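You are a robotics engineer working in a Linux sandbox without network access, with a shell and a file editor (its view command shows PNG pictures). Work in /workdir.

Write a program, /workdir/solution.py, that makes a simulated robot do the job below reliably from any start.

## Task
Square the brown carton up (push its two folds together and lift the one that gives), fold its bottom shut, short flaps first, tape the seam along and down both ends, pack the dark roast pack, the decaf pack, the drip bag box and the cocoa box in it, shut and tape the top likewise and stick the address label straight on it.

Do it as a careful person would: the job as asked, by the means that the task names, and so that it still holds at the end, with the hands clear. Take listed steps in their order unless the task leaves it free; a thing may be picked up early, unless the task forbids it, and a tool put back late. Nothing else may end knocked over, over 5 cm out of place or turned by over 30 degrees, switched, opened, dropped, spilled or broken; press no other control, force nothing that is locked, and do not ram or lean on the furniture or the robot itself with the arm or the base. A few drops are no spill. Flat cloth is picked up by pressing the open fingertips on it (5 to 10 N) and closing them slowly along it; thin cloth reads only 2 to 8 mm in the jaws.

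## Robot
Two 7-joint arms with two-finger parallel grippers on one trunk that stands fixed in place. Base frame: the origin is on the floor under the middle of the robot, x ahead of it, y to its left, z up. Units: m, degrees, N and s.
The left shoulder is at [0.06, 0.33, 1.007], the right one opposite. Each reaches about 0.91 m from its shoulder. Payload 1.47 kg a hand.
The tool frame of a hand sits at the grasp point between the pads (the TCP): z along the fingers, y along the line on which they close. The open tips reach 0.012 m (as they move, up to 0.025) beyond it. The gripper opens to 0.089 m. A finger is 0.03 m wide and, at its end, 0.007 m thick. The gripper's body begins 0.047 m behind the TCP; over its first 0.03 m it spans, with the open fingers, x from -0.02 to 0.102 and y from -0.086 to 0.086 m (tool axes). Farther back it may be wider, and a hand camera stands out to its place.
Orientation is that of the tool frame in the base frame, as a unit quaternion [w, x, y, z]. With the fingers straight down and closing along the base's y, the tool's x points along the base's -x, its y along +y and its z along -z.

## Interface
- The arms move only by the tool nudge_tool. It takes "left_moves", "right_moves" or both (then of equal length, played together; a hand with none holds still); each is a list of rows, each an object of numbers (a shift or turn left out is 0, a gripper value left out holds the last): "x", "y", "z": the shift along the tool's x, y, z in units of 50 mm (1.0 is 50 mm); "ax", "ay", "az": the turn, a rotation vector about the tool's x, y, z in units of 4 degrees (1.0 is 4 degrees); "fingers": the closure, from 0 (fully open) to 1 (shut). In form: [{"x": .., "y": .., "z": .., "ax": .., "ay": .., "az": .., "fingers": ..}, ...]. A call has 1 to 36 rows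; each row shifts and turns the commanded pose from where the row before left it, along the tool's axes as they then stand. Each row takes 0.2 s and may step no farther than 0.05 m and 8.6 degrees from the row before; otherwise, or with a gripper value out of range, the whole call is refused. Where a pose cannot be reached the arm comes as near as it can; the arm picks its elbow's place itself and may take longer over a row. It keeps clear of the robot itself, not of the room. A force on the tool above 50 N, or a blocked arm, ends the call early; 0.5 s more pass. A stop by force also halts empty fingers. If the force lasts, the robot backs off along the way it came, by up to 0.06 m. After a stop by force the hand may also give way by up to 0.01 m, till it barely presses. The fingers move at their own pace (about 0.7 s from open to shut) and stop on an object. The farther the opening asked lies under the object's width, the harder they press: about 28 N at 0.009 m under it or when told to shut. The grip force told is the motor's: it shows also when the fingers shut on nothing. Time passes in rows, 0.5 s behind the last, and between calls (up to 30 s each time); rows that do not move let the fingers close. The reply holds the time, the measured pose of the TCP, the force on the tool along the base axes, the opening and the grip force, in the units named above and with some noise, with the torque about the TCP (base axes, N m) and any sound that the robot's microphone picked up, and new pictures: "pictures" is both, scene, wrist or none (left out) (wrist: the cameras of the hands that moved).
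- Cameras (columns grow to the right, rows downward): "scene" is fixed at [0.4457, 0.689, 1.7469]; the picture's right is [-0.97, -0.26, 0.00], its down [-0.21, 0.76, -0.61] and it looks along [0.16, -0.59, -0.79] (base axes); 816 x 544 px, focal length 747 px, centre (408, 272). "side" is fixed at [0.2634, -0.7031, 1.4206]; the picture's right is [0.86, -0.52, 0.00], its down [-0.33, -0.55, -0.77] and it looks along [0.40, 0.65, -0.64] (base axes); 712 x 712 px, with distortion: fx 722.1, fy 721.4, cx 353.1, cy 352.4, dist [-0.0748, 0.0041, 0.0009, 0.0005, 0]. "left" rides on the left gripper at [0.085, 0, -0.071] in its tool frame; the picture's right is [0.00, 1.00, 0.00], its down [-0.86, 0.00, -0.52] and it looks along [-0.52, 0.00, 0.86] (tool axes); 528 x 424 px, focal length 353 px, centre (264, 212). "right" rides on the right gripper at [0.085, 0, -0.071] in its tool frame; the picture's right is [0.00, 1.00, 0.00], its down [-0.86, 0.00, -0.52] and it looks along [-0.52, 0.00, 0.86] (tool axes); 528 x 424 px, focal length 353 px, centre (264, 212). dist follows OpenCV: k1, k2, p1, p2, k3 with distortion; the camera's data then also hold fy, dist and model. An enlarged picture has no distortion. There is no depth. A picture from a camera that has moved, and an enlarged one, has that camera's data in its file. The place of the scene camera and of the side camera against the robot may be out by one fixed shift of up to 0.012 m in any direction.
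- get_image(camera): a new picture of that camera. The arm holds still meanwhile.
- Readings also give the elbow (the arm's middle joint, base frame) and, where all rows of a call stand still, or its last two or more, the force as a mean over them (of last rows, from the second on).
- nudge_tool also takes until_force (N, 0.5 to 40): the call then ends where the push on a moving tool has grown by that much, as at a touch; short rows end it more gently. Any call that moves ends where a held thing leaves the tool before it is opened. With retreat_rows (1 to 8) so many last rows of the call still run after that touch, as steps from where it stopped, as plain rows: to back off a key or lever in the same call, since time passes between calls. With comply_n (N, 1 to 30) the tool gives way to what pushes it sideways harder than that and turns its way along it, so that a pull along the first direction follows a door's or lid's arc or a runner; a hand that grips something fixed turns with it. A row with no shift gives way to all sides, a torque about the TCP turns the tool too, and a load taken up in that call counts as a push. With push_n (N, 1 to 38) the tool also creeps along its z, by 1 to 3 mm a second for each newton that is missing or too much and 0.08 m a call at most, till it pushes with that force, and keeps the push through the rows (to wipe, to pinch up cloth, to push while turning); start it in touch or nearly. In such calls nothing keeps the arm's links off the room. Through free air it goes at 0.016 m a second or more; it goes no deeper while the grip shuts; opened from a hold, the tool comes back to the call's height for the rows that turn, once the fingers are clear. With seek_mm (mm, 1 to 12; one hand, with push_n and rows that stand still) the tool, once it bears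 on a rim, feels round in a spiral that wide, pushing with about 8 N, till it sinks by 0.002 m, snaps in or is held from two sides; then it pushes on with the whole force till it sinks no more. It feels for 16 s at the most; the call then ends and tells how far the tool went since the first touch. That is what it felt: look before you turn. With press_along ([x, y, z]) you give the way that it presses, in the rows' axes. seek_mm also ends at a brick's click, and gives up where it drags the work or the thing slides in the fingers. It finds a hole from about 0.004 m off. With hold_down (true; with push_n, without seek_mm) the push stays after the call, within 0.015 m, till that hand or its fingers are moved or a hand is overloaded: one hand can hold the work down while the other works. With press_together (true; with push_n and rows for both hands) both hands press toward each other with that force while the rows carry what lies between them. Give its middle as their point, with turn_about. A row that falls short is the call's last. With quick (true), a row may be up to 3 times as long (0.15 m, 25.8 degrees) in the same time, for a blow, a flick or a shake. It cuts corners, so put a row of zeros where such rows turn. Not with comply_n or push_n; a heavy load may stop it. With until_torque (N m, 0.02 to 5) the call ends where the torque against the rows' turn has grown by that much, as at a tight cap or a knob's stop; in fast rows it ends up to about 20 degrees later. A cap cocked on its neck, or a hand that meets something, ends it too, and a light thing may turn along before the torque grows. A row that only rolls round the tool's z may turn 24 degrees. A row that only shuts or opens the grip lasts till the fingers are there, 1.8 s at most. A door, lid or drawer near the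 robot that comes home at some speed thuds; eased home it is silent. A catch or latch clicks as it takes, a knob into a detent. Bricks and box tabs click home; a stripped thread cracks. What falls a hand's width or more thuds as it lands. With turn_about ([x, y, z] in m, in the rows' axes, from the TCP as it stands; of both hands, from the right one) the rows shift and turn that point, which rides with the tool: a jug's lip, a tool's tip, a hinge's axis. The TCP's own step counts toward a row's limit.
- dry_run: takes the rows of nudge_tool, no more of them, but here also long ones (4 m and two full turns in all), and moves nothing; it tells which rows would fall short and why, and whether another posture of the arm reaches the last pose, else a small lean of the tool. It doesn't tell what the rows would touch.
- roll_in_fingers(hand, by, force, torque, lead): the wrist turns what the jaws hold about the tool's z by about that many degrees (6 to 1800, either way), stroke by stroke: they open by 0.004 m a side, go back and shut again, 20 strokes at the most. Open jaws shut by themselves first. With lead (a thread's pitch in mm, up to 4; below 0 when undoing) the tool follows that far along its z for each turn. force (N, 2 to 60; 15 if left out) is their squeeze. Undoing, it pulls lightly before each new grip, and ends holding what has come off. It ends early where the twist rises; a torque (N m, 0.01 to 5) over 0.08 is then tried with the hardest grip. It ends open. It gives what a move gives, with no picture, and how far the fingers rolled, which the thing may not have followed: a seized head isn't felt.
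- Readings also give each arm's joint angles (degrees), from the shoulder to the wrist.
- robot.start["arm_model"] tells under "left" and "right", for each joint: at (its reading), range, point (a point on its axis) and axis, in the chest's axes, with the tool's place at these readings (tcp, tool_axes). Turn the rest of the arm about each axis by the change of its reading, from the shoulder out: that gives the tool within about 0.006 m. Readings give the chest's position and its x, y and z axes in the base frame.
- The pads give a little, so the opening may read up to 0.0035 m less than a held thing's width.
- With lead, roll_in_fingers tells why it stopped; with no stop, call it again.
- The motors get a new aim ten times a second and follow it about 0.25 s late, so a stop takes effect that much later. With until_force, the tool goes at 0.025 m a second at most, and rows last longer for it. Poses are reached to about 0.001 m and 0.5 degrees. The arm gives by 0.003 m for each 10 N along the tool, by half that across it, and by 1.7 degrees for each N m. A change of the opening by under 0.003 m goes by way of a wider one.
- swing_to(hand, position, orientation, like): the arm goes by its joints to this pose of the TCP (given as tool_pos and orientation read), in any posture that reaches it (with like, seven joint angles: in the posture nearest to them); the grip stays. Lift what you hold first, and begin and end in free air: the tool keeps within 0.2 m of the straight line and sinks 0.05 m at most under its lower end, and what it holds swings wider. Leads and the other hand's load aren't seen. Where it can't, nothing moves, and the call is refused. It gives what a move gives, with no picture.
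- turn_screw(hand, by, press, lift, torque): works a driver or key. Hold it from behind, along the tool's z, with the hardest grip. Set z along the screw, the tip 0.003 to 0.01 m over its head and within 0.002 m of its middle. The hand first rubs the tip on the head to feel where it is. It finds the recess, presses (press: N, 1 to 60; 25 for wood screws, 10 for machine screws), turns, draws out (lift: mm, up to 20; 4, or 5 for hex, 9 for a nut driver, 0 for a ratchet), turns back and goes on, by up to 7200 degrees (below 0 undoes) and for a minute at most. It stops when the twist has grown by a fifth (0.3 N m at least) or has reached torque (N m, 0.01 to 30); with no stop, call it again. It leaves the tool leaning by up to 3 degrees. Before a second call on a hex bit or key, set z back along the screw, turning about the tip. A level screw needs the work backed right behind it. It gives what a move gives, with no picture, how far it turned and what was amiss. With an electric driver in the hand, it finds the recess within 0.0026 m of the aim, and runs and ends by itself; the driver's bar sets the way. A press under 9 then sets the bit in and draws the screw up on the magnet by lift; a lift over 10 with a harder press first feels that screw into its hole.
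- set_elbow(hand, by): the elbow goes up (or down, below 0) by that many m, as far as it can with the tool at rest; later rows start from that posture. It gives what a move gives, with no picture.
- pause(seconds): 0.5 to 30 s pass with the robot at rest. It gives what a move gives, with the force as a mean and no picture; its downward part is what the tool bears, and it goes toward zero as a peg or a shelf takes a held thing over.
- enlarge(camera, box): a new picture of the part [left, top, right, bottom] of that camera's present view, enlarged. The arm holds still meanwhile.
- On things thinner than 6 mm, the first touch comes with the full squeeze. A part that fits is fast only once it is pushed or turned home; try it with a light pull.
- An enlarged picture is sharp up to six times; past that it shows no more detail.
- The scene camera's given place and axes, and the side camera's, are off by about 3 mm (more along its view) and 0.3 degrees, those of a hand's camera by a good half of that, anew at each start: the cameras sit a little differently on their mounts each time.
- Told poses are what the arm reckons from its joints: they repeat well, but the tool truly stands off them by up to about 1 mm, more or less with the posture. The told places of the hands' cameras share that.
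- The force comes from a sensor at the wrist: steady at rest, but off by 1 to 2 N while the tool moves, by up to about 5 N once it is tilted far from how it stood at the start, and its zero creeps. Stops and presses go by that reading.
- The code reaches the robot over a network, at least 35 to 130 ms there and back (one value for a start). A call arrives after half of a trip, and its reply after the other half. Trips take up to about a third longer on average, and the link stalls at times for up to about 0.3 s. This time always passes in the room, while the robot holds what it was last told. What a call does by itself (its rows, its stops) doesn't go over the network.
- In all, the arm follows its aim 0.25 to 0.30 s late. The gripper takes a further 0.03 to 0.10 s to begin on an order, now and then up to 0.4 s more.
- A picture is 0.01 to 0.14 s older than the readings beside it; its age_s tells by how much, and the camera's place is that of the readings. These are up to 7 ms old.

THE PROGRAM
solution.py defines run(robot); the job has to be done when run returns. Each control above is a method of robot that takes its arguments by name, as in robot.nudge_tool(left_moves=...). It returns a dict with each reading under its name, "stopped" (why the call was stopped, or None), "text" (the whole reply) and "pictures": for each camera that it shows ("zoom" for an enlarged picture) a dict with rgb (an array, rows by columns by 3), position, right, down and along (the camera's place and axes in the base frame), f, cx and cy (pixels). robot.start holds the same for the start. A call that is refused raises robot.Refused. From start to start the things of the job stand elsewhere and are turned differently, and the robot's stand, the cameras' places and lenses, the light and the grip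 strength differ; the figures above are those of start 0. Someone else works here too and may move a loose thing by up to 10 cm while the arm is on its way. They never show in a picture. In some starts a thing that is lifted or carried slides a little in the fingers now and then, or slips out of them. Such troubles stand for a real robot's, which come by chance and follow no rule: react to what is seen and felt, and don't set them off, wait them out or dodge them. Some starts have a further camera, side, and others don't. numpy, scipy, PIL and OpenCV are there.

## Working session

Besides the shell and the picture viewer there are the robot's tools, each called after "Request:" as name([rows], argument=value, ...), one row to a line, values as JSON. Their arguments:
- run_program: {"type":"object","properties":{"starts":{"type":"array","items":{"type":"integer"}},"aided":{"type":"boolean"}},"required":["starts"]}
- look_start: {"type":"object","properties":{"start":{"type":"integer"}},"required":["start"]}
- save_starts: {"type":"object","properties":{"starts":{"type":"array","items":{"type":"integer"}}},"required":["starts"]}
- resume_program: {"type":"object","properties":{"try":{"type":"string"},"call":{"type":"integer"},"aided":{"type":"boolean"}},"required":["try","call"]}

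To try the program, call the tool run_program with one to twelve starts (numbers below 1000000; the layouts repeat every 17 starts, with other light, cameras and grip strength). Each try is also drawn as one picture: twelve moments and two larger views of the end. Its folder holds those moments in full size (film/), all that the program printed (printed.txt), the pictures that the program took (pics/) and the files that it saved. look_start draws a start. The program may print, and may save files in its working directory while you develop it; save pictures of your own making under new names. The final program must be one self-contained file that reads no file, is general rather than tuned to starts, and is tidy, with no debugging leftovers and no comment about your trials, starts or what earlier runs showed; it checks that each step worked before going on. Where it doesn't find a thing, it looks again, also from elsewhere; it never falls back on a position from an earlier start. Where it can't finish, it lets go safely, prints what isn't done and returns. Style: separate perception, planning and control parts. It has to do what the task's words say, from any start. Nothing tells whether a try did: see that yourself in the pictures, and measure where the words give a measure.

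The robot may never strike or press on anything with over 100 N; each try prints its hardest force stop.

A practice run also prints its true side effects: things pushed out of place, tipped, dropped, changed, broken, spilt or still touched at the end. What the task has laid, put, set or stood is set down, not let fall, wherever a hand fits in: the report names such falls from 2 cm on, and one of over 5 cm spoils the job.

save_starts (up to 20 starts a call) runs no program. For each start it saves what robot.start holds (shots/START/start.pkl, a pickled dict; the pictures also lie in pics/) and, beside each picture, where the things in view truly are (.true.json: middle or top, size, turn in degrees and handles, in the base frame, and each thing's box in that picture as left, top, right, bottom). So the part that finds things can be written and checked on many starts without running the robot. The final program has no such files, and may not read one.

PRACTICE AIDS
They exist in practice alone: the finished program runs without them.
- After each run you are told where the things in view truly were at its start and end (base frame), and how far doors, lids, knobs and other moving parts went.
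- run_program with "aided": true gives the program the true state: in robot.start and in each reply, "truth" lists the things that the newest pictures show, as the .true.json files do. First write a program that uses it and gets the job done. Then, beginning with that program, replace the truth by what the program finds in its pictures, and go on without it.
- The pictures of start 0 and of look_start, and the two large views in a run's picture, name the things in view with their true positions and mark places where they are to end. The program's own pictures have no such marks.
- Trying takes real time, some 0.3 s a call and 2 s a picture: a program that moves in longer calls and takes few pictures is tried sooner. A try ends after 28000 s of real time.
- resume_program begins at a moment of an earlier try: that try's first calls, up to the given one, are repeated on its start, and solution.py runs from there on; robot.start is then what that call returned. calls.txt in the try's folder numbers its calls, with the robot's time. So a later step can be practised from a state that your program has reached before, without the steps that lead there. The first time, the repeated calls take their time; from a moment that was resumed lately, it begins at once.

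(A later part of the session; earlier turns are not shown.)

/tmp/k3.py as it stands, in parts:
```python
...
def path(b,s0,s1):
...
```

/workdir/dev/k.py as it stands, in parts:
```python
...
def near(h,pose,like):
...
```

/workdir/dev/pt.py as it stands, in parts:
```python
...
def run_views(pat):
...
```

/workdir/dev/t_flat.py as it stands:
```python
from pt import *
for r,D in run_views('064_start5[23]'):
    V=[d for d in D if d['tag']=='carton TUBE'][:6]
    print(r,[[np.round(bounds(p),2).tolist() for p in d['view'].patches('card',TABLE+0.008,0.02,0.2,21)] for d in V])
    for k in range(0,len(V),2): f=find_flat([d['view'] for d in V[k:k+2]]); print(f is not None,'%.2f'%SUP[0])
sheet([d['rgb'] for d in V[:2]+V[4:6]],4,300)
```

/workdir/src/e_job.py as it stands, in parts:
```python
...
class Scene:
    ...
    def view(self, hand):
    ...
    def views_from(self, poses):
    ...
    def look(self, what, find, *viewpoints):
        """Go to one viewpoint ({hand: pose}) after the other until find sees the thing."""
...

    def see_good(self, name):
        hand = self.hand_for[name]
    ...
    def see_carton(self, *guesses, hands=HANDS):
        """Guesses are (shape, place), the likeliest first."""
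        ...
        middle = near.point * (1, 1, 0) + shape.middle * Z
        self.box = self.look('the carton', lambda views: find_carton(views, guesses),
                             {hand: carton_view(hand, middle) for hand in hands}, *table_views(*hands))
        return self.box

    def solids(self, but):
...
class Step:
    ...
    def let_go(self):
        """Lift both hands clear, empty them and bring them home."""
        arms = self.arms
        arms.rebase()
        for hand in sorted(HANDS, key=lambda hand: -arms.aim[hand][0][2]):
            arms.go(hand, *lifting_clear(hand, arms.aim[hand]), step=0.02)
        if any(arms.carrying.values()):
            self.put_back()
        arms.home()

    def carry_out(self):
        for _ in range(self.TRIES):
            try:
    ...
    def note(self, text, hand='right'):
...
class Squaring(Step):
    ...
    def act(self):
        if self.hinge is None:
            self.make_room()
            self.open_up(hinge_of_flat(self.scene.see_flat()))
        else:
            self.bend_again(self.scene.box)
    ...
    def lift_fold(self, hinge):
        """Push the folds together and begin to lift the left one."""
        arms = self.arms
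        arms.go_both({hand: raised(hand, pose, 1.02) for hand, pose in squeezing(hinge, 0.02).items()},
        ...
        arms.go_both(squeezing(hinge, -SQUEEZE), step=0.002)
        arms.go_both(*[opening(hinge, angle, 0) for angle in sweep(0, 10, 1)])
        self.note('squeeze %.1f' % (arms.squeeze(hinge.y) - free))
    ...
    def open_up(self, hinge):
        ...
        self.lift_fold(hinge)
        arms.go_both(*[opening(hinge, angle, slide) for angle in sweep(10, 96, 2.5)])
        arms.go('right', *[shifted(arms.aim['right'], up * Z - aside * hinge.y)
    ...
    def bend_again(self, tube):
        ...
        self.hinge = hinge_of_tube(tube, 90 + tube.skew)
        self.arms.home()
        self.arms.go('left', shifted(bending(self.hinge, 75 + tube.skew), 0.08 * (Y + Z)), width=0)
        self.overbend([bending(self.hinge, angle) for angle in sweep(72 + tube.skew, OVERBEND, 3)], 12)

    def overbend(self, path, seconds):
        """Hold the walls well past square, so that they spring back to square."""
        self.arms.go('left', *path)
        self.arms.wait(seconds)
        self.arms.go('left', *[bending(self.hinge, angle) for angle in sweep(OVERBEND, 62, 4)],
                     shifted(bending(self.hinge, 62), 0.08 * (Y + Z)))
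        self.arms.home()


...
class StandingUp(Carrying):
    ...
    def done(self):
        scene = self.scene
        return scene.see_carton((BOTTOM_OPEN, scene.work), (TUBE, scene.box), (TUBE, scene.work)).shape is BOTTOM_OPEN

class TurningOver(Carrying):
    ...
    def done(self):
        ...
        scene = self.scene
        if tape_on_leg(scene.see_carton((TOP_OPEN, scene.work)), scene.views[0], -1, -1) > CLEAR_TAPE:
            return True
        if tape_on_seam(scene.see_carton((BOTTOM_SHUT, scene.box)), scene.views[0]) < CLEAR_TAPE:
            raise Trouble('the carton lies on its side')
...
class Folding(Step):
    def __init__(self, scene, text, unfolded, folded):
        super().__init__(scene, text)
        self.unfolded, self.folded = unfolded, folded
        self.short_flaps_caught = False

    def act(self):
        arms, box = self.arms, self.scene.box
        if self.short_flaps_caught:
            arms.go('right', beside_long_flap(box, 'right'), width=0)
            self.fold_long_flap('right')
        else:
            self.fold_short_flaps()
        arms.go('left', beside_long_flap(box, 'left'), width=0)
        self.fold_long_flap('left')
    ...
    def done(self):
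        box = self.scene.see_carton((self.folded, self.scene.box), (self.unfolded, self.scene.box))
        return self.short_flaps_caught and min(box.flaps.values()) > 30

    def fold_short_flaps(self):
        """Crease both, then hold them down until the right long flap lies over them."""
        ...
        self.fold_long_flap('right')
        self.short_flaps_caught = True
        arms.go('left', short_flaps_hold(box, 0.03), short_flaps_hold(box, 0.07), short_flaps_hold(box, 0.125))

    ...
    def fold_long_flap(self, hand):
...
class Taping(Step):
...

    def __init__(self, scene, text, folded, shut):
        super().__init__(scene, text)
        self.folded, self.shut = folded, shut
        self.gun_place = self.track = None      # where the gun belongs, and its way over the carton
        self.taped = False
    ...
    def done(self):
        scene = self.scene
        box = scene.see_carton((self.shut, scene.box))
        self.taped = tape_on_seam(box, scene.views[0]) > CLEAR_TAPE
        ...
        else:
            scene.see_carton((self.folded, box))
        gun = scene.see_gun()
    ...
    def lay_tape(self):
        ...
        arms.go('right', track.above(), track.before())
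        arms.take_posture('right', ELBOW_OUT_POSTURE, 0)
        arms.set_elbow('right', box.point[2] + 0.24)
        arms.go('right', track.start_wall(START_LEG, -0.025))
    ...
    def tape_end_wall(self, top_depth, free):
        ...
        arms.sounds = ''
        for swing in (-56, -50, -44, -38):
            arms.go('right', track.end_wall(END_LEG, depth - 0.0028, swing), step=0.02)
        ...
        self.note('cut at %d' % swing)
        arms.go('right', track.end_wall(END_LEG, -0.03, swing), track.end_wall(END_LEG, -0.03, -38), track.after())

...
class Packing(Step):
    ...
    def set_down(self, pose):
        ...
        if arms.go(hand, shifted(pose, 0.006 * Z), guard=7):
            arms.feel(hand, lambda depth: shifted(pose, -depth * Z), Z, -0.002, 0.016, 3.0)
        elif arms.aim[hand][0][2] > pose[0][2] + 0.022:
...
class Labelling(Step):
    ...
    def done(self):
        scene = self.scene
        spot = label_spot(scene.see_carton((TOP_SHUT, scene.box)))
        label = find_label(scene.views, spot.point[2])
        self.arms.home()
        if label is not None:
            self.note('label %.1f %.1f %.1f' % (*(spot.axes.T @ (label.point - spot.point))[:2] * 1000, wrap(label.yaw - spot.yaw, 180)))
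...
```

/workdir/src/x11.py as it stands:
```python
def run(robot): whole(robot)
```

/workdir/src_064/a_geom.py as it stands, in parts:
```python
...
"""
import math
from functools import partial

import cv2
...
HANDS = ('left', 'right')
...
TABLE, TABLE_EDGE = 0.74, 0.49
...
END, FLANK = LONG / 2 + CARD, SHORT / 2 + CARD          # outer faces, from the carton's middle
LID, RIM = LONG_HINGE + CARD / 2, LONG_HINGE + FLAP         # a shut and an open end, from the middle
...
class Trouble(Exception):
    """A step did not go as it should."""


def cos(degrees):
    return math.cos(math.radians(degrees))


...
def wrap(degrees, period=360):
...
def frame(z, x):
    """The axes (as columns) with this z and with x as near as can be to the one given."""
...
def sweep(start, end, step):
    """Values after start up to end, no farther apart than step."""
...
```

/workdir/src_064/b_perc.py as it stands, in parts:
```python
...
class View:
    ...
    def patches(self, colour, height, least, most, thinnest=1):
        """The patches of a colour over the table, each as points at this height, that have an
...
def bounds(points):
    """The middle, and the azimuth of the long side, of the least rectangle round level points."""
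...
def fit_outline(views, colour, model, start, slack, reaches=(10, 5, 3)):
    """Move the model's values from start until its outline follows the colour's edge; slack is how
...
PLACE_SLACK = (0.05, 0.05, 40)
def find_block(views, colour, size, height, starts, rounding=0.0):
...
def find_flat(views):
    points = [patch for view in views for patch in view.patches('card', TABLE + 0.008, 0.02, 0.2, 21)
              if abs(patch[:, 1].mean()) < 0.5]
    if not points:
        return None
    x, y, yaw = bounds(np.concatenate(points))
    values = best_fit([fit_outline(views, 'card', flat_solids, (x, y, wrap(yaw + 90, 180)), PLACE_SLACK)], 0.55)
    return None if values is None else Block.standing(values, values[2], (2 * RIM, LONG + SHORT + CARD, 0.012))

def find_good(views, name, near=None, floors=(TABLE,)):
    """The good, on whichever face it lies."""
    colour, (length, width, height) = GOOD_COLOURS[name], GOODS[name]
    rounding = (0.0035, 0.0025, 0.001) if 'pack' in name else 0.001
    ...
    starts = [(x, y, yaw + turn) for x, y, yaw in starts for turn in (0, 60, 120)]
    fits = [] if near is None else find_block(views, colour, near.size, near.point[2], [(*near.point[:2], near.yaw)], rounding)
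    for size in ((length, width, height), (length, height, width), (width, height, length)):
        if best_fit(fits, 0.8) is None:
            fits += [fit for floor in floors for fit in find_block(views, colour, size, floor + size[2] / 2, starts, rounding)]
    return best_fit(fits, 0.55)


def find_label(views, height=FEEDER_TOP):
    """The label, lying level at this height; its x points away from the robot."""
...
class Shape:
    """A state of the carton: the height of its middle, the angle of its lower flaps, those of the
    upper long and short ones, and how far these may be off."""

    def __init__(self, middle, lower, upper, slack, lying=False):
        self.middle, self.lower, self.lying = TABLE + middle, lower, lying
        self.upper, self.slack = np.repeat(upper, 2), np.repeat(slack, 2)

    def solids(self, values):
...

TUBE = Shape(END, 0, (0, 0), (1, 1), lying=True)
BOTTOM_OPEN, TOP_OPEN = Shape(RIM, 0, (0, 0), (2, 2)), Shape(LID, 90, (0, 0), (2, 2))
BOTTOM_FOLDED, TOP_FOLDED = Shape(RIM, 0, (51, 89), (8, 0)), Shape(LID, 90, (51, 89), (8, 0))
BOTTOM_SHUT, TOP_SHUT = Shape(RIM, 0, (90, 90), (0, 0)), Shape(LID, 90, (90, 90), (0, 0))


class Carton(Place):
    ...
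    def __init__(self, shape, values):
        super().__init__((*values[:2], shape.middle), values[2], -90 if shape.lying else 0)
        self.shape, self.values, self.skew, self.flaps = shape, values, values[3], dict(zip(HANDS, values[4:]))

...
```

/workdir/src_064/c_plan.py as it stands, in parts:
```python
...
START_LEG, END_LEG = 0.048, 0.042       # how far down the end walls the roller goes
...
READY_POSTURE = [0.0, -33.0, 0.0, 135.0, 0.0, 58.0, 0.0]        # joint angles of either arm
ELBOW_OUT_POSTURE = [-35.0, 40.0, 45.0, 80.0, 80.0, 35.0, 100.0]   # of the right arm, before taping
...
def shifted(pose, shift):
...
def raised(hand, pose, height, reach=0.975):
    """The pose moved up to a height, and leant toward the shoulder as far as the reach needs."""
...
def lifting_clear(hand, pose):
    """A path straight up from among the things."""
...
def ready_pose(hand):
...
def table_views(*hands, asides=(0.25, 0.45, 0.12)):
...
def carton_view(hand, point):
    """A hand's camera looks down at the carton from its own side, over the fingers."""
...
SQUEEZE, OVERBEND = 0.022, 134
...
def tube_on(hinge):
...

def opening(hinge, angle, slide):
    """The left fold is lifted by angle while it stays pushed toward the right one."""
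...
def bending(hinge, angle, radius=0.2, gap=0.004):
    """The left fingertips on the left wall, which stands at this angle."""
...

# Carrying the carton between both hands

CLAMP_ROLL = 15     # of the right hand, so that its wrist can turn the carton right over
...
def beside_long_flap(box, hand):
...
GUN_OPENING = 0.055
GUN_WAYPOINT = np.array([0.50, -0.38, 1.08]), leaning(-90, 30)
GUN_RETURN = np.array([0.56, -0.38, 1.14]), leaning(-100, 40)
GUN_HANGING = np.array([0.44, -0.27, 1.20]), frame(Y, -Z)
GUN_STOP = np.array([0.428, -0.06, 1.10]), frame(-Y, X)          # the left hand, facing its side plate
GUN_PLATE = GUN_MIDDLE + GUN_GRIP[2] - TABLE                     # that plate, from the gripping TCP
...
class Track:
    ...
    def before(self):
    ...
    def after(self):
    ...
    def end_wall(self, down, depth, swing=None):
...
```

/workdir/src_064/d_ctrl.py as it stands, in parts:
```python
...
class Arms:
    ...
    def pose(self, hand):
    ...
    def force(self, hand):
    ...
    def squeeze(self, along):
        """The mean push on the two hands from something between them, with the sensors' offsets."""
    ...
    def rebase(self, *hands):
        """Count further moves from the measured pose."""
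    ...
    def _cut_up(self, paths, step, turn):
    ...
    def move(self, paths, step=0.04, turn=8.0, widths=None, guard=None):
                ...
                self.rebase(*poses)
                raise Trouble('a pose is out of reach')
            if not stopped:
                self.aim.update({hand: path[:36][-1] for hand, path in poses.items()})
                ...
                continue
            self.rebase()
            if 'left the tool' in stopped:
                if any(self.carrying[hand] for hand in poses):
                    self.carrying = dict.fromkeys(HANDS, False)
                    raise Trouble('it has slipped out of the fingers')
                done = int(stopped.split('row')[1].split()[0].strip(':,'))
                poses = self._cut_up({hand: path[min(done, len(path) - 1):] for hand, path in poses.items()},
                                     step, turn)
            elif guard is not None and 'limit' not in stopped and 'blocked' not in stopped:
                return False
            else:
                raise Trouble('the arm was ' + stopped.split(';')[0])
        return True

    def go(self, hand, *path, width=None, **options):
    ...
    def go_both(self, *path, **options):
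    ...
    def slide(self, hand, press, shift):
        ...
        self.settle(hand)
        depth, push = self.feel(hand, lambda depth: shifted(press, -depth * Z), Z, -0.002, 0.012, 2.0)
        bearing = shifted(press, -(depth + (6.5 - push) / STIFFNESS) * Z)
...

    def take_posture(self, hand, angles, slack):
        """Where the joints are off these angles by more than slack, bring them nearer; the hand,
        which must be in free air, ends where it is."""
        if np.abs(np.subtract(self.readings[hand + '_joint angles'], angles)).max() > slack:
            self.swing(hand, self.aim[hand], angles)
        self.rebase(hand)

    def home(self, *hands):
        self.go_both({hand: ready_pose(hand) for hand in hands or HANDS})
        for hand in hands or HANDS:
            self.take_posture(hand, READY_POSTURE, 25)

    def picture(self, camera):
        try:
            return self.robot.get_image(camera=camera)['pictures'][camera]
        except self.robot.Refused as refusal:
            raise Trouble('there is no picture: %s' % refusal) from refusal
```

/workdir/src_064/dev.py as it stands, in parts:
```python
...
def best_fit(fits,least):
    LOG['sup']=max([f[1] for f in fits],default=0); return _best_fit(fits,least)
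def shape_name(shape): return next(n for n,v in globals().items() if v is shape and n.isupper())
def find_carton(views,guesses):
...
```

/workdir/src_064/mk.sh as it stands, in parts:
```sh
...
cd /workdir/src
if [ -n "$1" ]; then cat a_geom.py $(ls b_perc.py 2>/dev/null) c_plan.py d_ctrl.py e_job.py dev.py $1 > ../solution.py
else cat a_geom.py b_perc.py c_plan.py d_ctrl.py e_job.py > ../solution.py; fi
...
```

```bash
cd /workdir/src && python3 - <<'EOF'
def sub(f,*pairs):
    s=open(f).read()
    for a,b in zip(pairs[::2],pairs[1::2]):
        assert s.count(a)==1,(f,a,s.count(a))
        s=s.replace(a,b)
    open(f,'w').write(s)
sub('a_geom.py','''    """A step did not go as it should."""
''','''    """A step did not go as it should."""


class OutOfReach(Trouble):
    """An arm has fallen short of its pose."""
''','''import math
from functools''','''import math
from contextlib import suppress
from functools''')
sub('b_perc.py','''    points = [patch for view in views for patch in view.patches('card', TABLE + 0.008, 0.02, 0.2, 21)
              if abs(patch[:, 1].mean()) < 0.5]
    if not points:
        return None
    x, y, yaw = bounds(np.concatenate(points))
    values = best_fit([fit_outline(views, 'card', flat_solids, (x, y, wrap(yaw + 90, 180)), PLACE_SLACK)], 0.55)
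''','''    patches = [patch for view in views for patch in view.patches('card', TABLE + 0.008, 0.02, 0.2, 21)
               if patch[:, 0].mean() > TABLE_EDGE and abs(patch[:, 1].mean()) < 0.5]
    if not patches:
        return None
    starts = [bounds(points) for points in [np.concatenate(patches)] + patches]
    values = best_fit([fit_outline(views, 'card', flat_solids, (x, y, wrap(yaw, 90)), PLACE_SLACK)
                       for x, y, yaw in starts], 0.6)
''','''    """The good, on whichever face it lies."""
''','''    """The good, on whichever face it lies; most likely it is as expected or on its broad face."""
''','''    fits = [] if near is None else find_block(views, colour, near.size, near.point[2], [(*near.point[:2], near.yaw)], rounding)
    for size in ((length, width, height), (length, height, width), (width, height, length)):
        if best_fit(fits, 0.8) is None:
            fits += [fit for floor in floors for fit in find_block(views, colour, size, floor + size[2] / 2, starts, rounding)]
    return best_fit(fits, 0.55)
''','''    guesses = [] if near is None else [(near.size, near.point[2], [(*near.point[:2], near.yaw)], 0.15)]
    for size, bonus in (((length, width, height), 0.1), ((length, height, width), 0), ((width, height, length), 0)):
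        guesses += [(size, floor + size[2] / 2, starts, bonus) for floor in floors]
    fits = []
    for *guess, bonus in guesses:
        if best_fit(fits, 0.87) is None:
            fits += [(good, support + bonus) for good, support in find_block(views, colour, *guess, rounding)]
    return best_fit(fits, 0.65)
''','''    """A state of the carton: the height of its middle, the angle of its lower flaps, those of the
    upper long and short ones, and how far these may be off."""

    def __init__(self, middle, lower, upper, slack, lying=False):
        self.middle, self.lower, self.lying = TABLE + middle, lower, lying
        self.upper, self.slack = np.repeat(upper, 2), np.repeat(slack, 2)
''','''    """A state of the carton: the height of its middle, the angle of its lower flaps, and those of
    the upper ones (the left long, the right long and both short flaps)."""

    SLACK = {0: 2, 51: 8, 90: 0}        # how far a flap that is open, sprung back or shut may be off

    def __init__(self, middle, lower, left, right, short, lying=False):
        self.middle, self.lower, self.lying = TABLE + middle, lower, lying
        self.upper = left, right, short, short
        self.slack = [self.SLACK[angle] for angle in self.upper]
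''','''TUBE = Shape(END, 0, (0, 0), (1, 1), lying=True)
BOTTOM_OPEN, TOP_OPEN = Shape(RIM, 0, (0, 0), (2, 2)), Shape(LID, 90, (0, 0), (2, 2))
BOTTOM_FOLDED, TOP_FOLDED = Shape(RIM, 0, (51, 89), (8, 0)), Shape(LID, 90, (51, 89), (8, 0))
BOTTOM_SHUT, TOP_SHUT = Shape(RIM, 0, (90, 90), (0, 0)), Shape(LID, 90, (90, 90), (0, 0))
''','''class Opening:
    """The bottom or the top of the carton: the shapes that it goes through while it faces up."""

    def __init__(self, name, middle, lower):
        self.name = name
        self.open, self.half_folded = Shape(middle, lower, 0, 0, 0), Shape(middle, lower, 0, 51, 90)
        self.folded, self.shut = Shape(middle, lower, 51, 51, 90), Shape(middle, lower, 90, 90, 90)


TUBE = Shape(END, 0, 0, 0, 0, lying=True)
BOTTOM, TOP = Opening('bottom', RIM, 0), Opening('top', LID, 90)
''','''self.shape, self.values, self.skew, self.flaps = shape, values, values[3], dict(zip(HANDS, values[4:]))''','''self.shape, self.skew, self.flaps = shape, values[3], dict(zip(HANDS, values[4:]))''')
sub('c_plan.py','''GUN_WAYPOINT = np.array([0.50, -0.38, 1.08])''','''GUN_WAYPOINT = np.array([0.57, -0.41, 1.09])''',
'''GUN_HANGING = np.array([0.44, -0.27, 1.20]), frame(Y, -Z)''','''GUN_HANGING = np.array([0.57, -0.35, 1.22]), frame(Y, -Z)''',
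'''np.array([0.428, -0.06, 1.10])''','''np.array([0.558, -0.14, 1.12])''',
'''# Carrying the carton between both hands
''','''def beside_wall(hinge, angle):
    point, axes = bending(hinge, angle)
    return raised('left', (point + 0.07 * Y - 0.02 * X, axes), point[2] + 0.08)


# Carrying the carton between both hands
''','def opening(hinge','def unfolding(hinge')
sub('d_ctrl.py','''                raise Trouble('a pose is out of reach')
''','''                raise OutOfReach('a pose is out of reach')
''','''            self.rebase()
            if 'left the tool' in stopped:
                if any(self.carrying[hand] for hand in poses):
                    self.carrying = dict.fromkeys(HANDS, False)
                    raise Trouble('it has slipped out of the fingers')
                done = int(stopped.split('row')[1].split()[0].strip(':,'))
                poses = self._cut_up({hand: path[min(done, len(path) - 1):] for hand, path in poses.items()},
                                     step, turn)
            elif guard is not None and 'limit' not in stopped and 'blocked' not in stopped:
                return False
            else:
                raise Trouble('the arm was ' + stopped.split(';')[0])
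        return True
''','''            aims = dict(self.aim)
            self.rebase()
            if 'left the tool' in stopped:
                poses = self._cut_up(self._rest(stopped, poses, aims), step, turn)
            elif guard is not None and 'limit' not in stopped and 'blocked' not in stopped:
                return False
            else:
                raise Trouble('the arm was ' + stopped.split(';')[0])
        return True

    def _rest(self, stopped, poses, aims):
        """A call has stopped because something has left a hand. Where the hand only pressed on it,
        gives the paths to go on with; a stop also slackens the other hand, which is aimed anew."""
        row, hand = re.search(r'row (\\d+) \\((\\w+) hand', stopped).groups()
        if self.carrying[hand]:
            self.carrying[hand] = False
            raise Trouble('it has slipped out of the fingers')
        count = len(poses[hand]) if hand in poses else len(poses[OTHER[hand]])
        return {hand: poses.get(hand, [aims[hand]] * count)[min(int(row), count - 1):] for hand in HANDS}
''','''-0.002, 0.012, 2.0)''','''-0.002, 0.02, 2.0)''',
'''    def take_posture(self, hand, angles, slack):
        """Where the joints are off these angles by more than slack, bring them nearer; the hand,
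        which must be in free air, ends where it is."""
        if np.abs(np.subtract(self.readings[hand + '_joint angles'], angles)).max() > slack:
            self.swing(hand, self.aim[hand], angles)
        self.rebase(hand)

    def home(self, *hands):
        self.go_both({hand: ready_pose(hand) for hand in hands or HANDS})
        for hand in hands or HANDS:
            self.take_posture(hand, READY_POSTURE, 25)
''','''    def home(self, *hands):
        """Bring the hands from free air to their ready poses, and unwind the arms there."""
        with suppress(OutOfReach):
            self.go_both({hand: ready_pose(hand) for hand in hands or HANDS})
        for hand in hands or HANDS:
            self.rebase(hand)
            if np.abs(np.subtract(self.readings[hand + '_joint angles'], READY_POSTURE)).max() > 25:
                self.swing(hand, ready_pose(hand), READY_POSTURE)
''')
sub('a_geom.py','import math\n','import math\nimport re\n')
sub('d_ctrl.py','''count = len(poses[hand]) if hand in poses else len(poses[OTHER[hand]])''','''count = max(map(len, poses.values()))''')
s=open('e_job.py').read()
for a,b in (('BOTTOM_OPEN','BOTTOM.open'),('BOTTOM_SHUT','BOTTOM.shut'),('TOP_OPEN','TOP.open'),('TOP_SHUT','TOP.shut'),('opening(hinge','unfolding(hinge')): s=s.replace(a,b)
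open('e_job.py','w').write(s)
sub('e_job.py','''        self.box = self.look('the carton', lambda views: find_carton(views, guesses),
                             {hand: carton_view(hand, middle) for hand in hands}, *table_views(*hands))
''','''        self.box = self.look('the carton', lambda views: find_carton(views, guesses),
                             {hand: carton_view(hand, middle) for hand in hands}, *table_views(*hands))
        self.arms.home(*hands)
''','''            arms.go(hand, *lifting_clear(hand, arms.aim[hand]), step=0.02)
''','''            with suppress(OutOfReach):
                arms.go(hand, *lifting_clear(hand, arms.aim[hand]), step=0.02)
''','''        """Push the folds together and begin to lift the left one."""
''','''        """Push the folds together and lift the left one; the hands feel whether it comes along."""
''','''        arms.go_both(*[unfolding(hinge, angle, 0) for angle in sweep(0, 10, 1)])
        self.note('squeeze %.1f' % (arms.squeeze(hinge.y) - free))
        if arms.squeeze(hinge.y) - free < 8:
            raise Trouble('the fold does not give')
''','''        arms.go_both(*[unfolding(hinge, angle, 0) for angle in sweep(0, 10, 1)])
        self.note('squeeze %.1f' % (arms.squeeze(hinge.y) - free))
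        if arms.squeeze(hinge.y) - free < 8:
            raise Trouble('the fold does not give')
        arms.go_both(*[unfolding(hinge, angle, 0) for angle in sweep(10, 30, 2.5)])
        self.note('squeeze2 %.1f' % (arms.squeeze(hinge.y) - free))
        if arms.squeeze(hinge.y) - free < 2:
            raise Trouble('the fold has slipped off the fingertips')
''','''for angle in sweep(10, 96, 2.5)])''','''for angle in sweep(30, 96, 2.5)])''',
'''        self.arms.home()
        self.arms.go('left', shifted(bending(self.hinge, 75 + tube.skew), 0.08 * (Y + Z)), width=0)
''','''        self.arms.go('left', beside_wall(self.hinge, 75 + tube.skew), width=0)
''','''        self.arms.go('left', *path)
        self.arms.wait(seconds)
        self.arms.go('left', *[bending(self.hinge, angle) for angle in sweep(OVERBEND, 62, 4)],
                     shifted(bending(self.hinge, 62), 0.08 * (Y + Z)))
        self.arms.home()
''','''        arms = self.arms
        arms.go('left', *path)
        self.note('overbend %.1f' % arms.force('left')[2])
        if arms.force('left')[2] < 4:
            self.hinge = None
            raise Trouble('the walls have fallen flat')
        arms.wait(seconds)
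        arms.go('left', *[bending(self.hinge, angle) for angle in sweep(OVERBEND, 62, 4)], beside_wall(self.hinge, 62))
        arms.home()
''','''        arms = self.arms
        arms.home()
        arms.go_both(clamp_approach''','''        arms = self.arms
        arms.go_both(clamp_approach''',
'''    def __init__(self, scene, text, unfolded, folded):
        super().__init__(scene, text)
        self.unfolded, self.folded = unfolded, folded
        self.short_flaps_caught = False

    def act(self):
        arms, box = self.arms, self.scene.box
        if self.short_flaps_caught:
            arms.go('right', beside_long_flap(box, 'right'), width=0)
            self.fold_long_flap('right')
        else:
            self.fold_short_flaps()
''','''    def __init__(self, scene, opening):
        super().__init__(scene, 'folding its %s shut' % opening.name)
        self.opening = opening

    def act(self):
        arms, box = self.arms, self.scene.box
        if box.shape is self.opening.open:
            self.fold_short_flaps()
        else:
            arms.go('right', beside_long_flap(box, 'right'), width=0)
            self.fold_long_flap('right')
''','''        box = self.scene.see_carton((self.folded, self.scene.box), (self.unfolded, self.scene.box))
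        return self.short_flaps_caught and min(box.flaps.values()) > 30
''','''        shapes = self.opening.folded, self.opening.half_folded, self.opening.open
        box = self.scene.see_carton(*[(shape, self.scene.box) for shape in shapes])
        return box.shape is self.opening.folded and min(box.flaps.values()) > 35
''','''        self.short_flaps_caught = True
''','',
'''    def __init__(self, scene, text, folded, shut):
        super().__init__(scene, text)
        self.folded, self.shut = folded, shut
''','''    def __init__(self, scene, opening):
        super().__init__(scene, 'taping its ' + opening.name)
        self.opening = opening
''','(self.shut, scene.box)','(self.opening.shut, scene.box)','(self.folded, box)','(self.opening.folded, box)',
'''        arms.take_posture('right', ELBOW_OUT_POSTURE, 0)
''','''        arms.swing('right', track.before(), ELBOW_OUT_POSTURE)
''','for swing in (-56, -50, -44, -38):','for swing in (-50, -44, -38, -32):',
'track.end_wall(END_LEG, -0.03, -38), track.after())','track.after())',
'''-0.002, 0.016, 3.0)''','''-0.002, 0.055, 3.0)''',
'''        label = find_label(scene.views, spot.point[2])
        self.arms.home()
''','''        label = find_label(scene.views, spot.point[2])
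''',
'''            Folding(scene, 'folding its bottom shut', BOTTOM.open, BOTTOM_FOLDED),
            Taping(scene, 'taping its bottom', BOTTOM_FOLDED, BOTTOM.shut),
''','''            Folding(scene, BOTTOM),
            Taping(scene, BOTTOM),
''','''            Folding(scene, 'folding its top shut', TOP.open, TOP_FOLDED),
            Taping(scene, 'taping its top', TOP_FOLDED, TOP.shut),
''','''            Folding(scene, TOP),
            Taping(scene, TOP),
''')
sub('dev.py',"def shape_name(shape): return next(n for n,v in globals().items() if v is shape and n.isupper())","def shape_name(shape): return 'TUBE' if shape is TUBE else next(o.name+'.'+n for o in(BOTTOM,TOP) for n,v in vars(o).items() if v is shape)")
EOF
./mk.sh x11.py; cd ..; python3 dev/lint.py | grep -v "unused local\|foreign"; cd dev; python3 t_flat.py | grep -v 064; python3 t_in.py '064_start5[12]' | cut -c1-120; cat t_things.py | head -30; grep -n "rw=13" -B3 ../runs/064_start6[0-2]/log.txt | grep -o " l\[[^]]*\] F\[[^]]*\]"  | head
```

```text
UNDEFINED self in top
UNDEFINED depth in top
unused globals ['run']
unused attrs ['z']
long lines [315, 392, 456, 985, 1478, 1513, 1586, 1639, 1765] lines 1829
False 0.00
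True 0.88
True 0.98
True 0.93
064_start51/223_left dark  near sup 0.96 [-0.9  1.9 -0.1] -> (array([100.,  55.,  44.]), '791') 1.11
064_start51/249_right decaf near sup 0.79 [-8.5  1.6 -0.9] -> (array([100.,  55.,  44.]), '791') 0.94
064_start51/286_left drip  near sup 0.76 [0.5 1.  0.3] -> (array([85., 55., 40.]), '831') 0.91
064_start51/321_right cocoa near sup 1.00 [-1.   1.6 -0.4] -> (array([75., 50., 42.]), '833') 1.15
064_start52/204_left dark  near sup 0.91 [-1.5  0.8  0.6] -> (array([100.,  55.,  44.]), '791') 1.06
064_start52/230_right decaf near sup 0.78 [-8.2 -0.2  0.3] -> (array([100.,  55.,  44.]), '791') 0.93
064_start52/256_left drip  near sup 0.78 [ 1.4 -0.4  0.4] -> (array([85., 55., 40.]), '831') 0.93
exec(open('/workdir/dev/pt.py').read())
E={}; t0=time.time()
for r,D in run_views('060_*'):
    T=D[-1]['T']; add=lambda k,e:E.setdefault(k,[]).append((r[-2:],e))
    V=[d['view'] for d in D[:2]]; c=T['brown carton']
    add('flat',err(find_flat(V),Place(np.array(c['centre'])+0.095*heading(c['yaw']),c['yaw']+90)))
    L=Place(T['address label']['centre'],T['address label']['yaw']+90)
    add('label far',err(find_label(V),L)); add('gun far',err(find_gun(V),tgun(T),360))
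    for n in GOODS: add('far '+n,err(find_good(V,n),Place(T[n]['centre'],T[n]['yaw'])))
    for d in D:
        k,_,n=d['tag'].partition(' '); V=[d['view']]
        if k in('good','hover'): add(d['tag'],err(find_good(V,n,Block.standing(np.array(T[n]['centre'])+(.003,-.002,0),T[n]['yaw']+2,GOODS[n]) if k=='hover' else None),Place(T[n]['centre'],T[n]['yaw'])))
        if k=='label': add(k,err(find_label(V),L))
        if k=='gun': add(k,err(find_gun(V),tgun(T),360))
        if k=='gunhover': add(k,err(find_gun(V,tgun(T)),tgun(T),360))
report(E); print(time.time()-t0)
```

```bash
cd /workdir && for s in 51 52 57 60 61 62 63 65 66 67; do grep -A14 "# squeeze" runs/064_start$s/log.txt | grep "^[0-9]" | sed -n 3p | grep -o "F\[[^]]*\]"; done | paste -sd' '; cd dev; python3 t_things.py | cut -c1-150
```

```text
F[0.0 0.3 0.9] F[-4.5 3.5 19.8] F[0.1 0.7 0.6] F[-1.2 1.5 3.8] F[-0.9 1.2 3.9] F[0.0 0.5 -0.2] F[-2.7 2.9 11.6] F[0.4 -0.2 0.9] F[0.6 0.7 0.6] F[-0.3 0.4 0.4]
flat                   n=12 fail=0 mean [ 0.4  0.1  0.2 88.9] sd [ 0.7  1.7  0.3 10.7] max [1.7 3.3 0.6] minsup 67 []
label far              n=12 fail=0 mean [  1.1  -1.    0.1 100. ] sd [1.7 1.7 0.3 0. ] max [4.1 5.2 0.6] minsup 100 []
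gun far                n=12 fail=0 mean [-0.8  2.3  0.8 97.4] sd [2.  2.3 0.3 1.6] max [3.5 7.8 1.4] minsup 95 []
far dark roast pack    n=12 fail=0 mean [  0.2   0.    0.  106. ] sd [1.4 1.9 0.4 6.1] max [3.  3.4 0.8] minsup 90 []
far decaf pack         n=12 fail=0 mean [-1.5 -0.1 -0.1 99.5] sd [1.7 1.7 0.5 9.4] max [3.7 3.1 1. ] minsup 88 []
far drip bag box       n=12 fail=0 mean [-0.4 -0.5 -0.1 98.8] sd [1.4 2.7 0.5 7.2] max [3.7 5.4 1.3] minsup 87 []
far cocoa box          n=12 fail=0 mean [ -1.5  -1.    0.1 100.6] sd [1.5 1.9 0.4 9.4] max [4.1 3.7 0.7] minsup 88 []
good dark roast pack   n=12 fail=0 mean [  0.2  -0.5  -0.1 110. ] sd [1.4 1.6 0.2 0. ] max [2.6 3.8 0.4] minsup 110 []
good decaf pack        n=12 fail=0 mean [ -1.8   0.1   0.  109.8] sd [1.5 1.2 0.6 0.6] max [4.  2.5 1.6] minsup 108 []
hover dark roast pack  n=12 fail=0 mean [ -0.5  -0.4  -0.1 110. ] sd [2.4 1.7 0.4 7.6] max [3.6 4.2 0.6] minsup 87 []
hover decaf pack       n=12 fail=0 mean [-0.  -0.  -0.  99.6] sd [ 1.6  0.9  0.6 13. ] max [3.  1.8 1.5] minsup 74 []
good drip bag box      n=12 fail=0 mean [  0.   -0.1   0.1 108.8] sd [1.5 2.1 0.3 2.9] max [3.4 5.2 0.6] minsup 100 []
good cocoa box         n=12 fail=0 mean [ -0.9  -0.6  -0.1 108.2] sd [1.6 1.4 0.3 5.9] max [4.  2.2 0.7] minsup 89 []
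hover cocoa box        n=10 fail=0 mean [ -1.1  -0.1   0.  111.1] sd [1.1 0.9 0.4 6.1] max [2.6 1.8 0.7] minsup 95 []
label                  n=12 fail=0 mean [ 1.4 -0.7 -0.  99.6] sd [1.2 1.6 0.4 0.6] max [3.5 4.8 0.6] minsup 98 []
gun                    n=12 fail=0 mean [ 0.3  0.4  0.1 99.5] sd [1.4 1.3 0.2 1.1] max [3.  3.2 0.6] minsup 96 []
gunhover               n=11 fail=0 mean [ 2.8 -0.5 -0.2 91.6] sd [1.8 1.  0.3 2.5] max [5.7 2.1 0.7] minsup 87 []
hover drip bag box     n=9 fail=0 mean [  0.3   0.1   0.2 114.7] sd [1.9 2.2 0.3 0.5] max [3.7 4.9 0.9] minsup 113 []
8.920512437820435
```

```bash
cd /workdir/src && cat > /workdir/dev/sub.py <<'EOF'
def sub(f,*pairs):
    f='/workdir/src/'+f; s=open(f).read()
    for a,b in zip(pairs[::2],pairs[1::2]):
        assert s.count(a)==1,(f,a,s.count(a))
        s=s.replace(a,b)
    open(f,'w').write(s)
EOF
PYTHONPATH=/workdir/dev python3 - <<'EOF'
from sub import sub
sub('e_job.py','''        self.note('overbend %.1f' % arms.force('left')[2])
        if arms.force('left')[2] < 4:
            self.hinge = None
            raise Trouble('the walls have fallen flat')
''','','''        if self.hinge is None:
            return False
        return -5 < self.scene.see_carton((TUBE, tube_on(self.hinge))).skew < 16
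''','''        if self.hinge is not None and self.scene.lies_flat():
            self.hinge = None
        return self.hinge is not None and -5 < self.scene.see_carton((TUBE, tube_on(self.hinge))).skew < 16
''','''    def see_good(self, name):''','''    def lies_flat(self):
        return find_flat(self.views_from(table_views(*HANDS)[0])) is not None

    def see_good(self, name):''')
EOF
./mk.sh x11.py; cd ../dev; cat > t_flat.py <<'EOF'
from pt import *
for r,D in run_views('06[234]*'):
    for tag in('carton TUBE','carton BOTTOM_OPEN'):
        V=[d for d in D if d['tag']==tag][:2]
        f=find_flat([d['view'] for d in V]); print(r[-2:],int(f is not None),'%.2f'%SUP[0],end='; '); SUP[0]=0
EOF
python3 t_flat.py 2>&1 | tail -3
```

```text
18 0 0.00; 18 0 0.00; 19 0 0.00; 19 0 0.00; 22 0 0.00; 22 0 0.00; 26 0 0.00; 26 0 0.00; 33 0 0.00; 33 0 0.00; t7 0 0.00; t7 0 0.00; 20 0 0.00; 20 0 0.00; 21 0 0.00; 21 0 0.00; 23 0 0.00; 23 0 0.00; 25 0 0.00; 25 0 0.00; 26 0 0.00; 26 0 0.00; 27 0 0.00; 27 0 0.00; 51 0 0.00; 51 0 0.00; 52 0 0.00; 52 0 0.00; 53 1 0.88; 53 1 0.93; 55 0 0.00; 55 0 0.00; 57 0 0.00; 57 0 0.00; 60 0 0.00; 60 0 0.00; 61 0 0.00; 61 0 0.00; 62 0 0.00; 62 0 0.00; 63 0 0.00; 63 0 0.00; 65 0 0.00; 65 0 0.00; 66 0 0.00; 66 0 0.00; 67 0 0.00; 67 0 0.00; 
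```

```bash
cd /workdir/src && PYTHONPATH=/workdir/dev python3 - <<'EOF'
from sub import sub
sub('e_job.py','''    def lies_flat(self):
        return find_flat(self.views_from(table_views(*HANDS)[0])) is not None
''','''    def lies_flat(self, near):
        return find_flat(self.views_from({hand: carton_view(hand, near.point) for hand in HANDS})) is not None
''','self.scene.lies_flat():','self.scene.lies_flat(tube_on(self.hinge)):')
EOF
./mk.sh x11.py; cp -r /workdir/src /workdir/src_065
```

```text
(no output)
```

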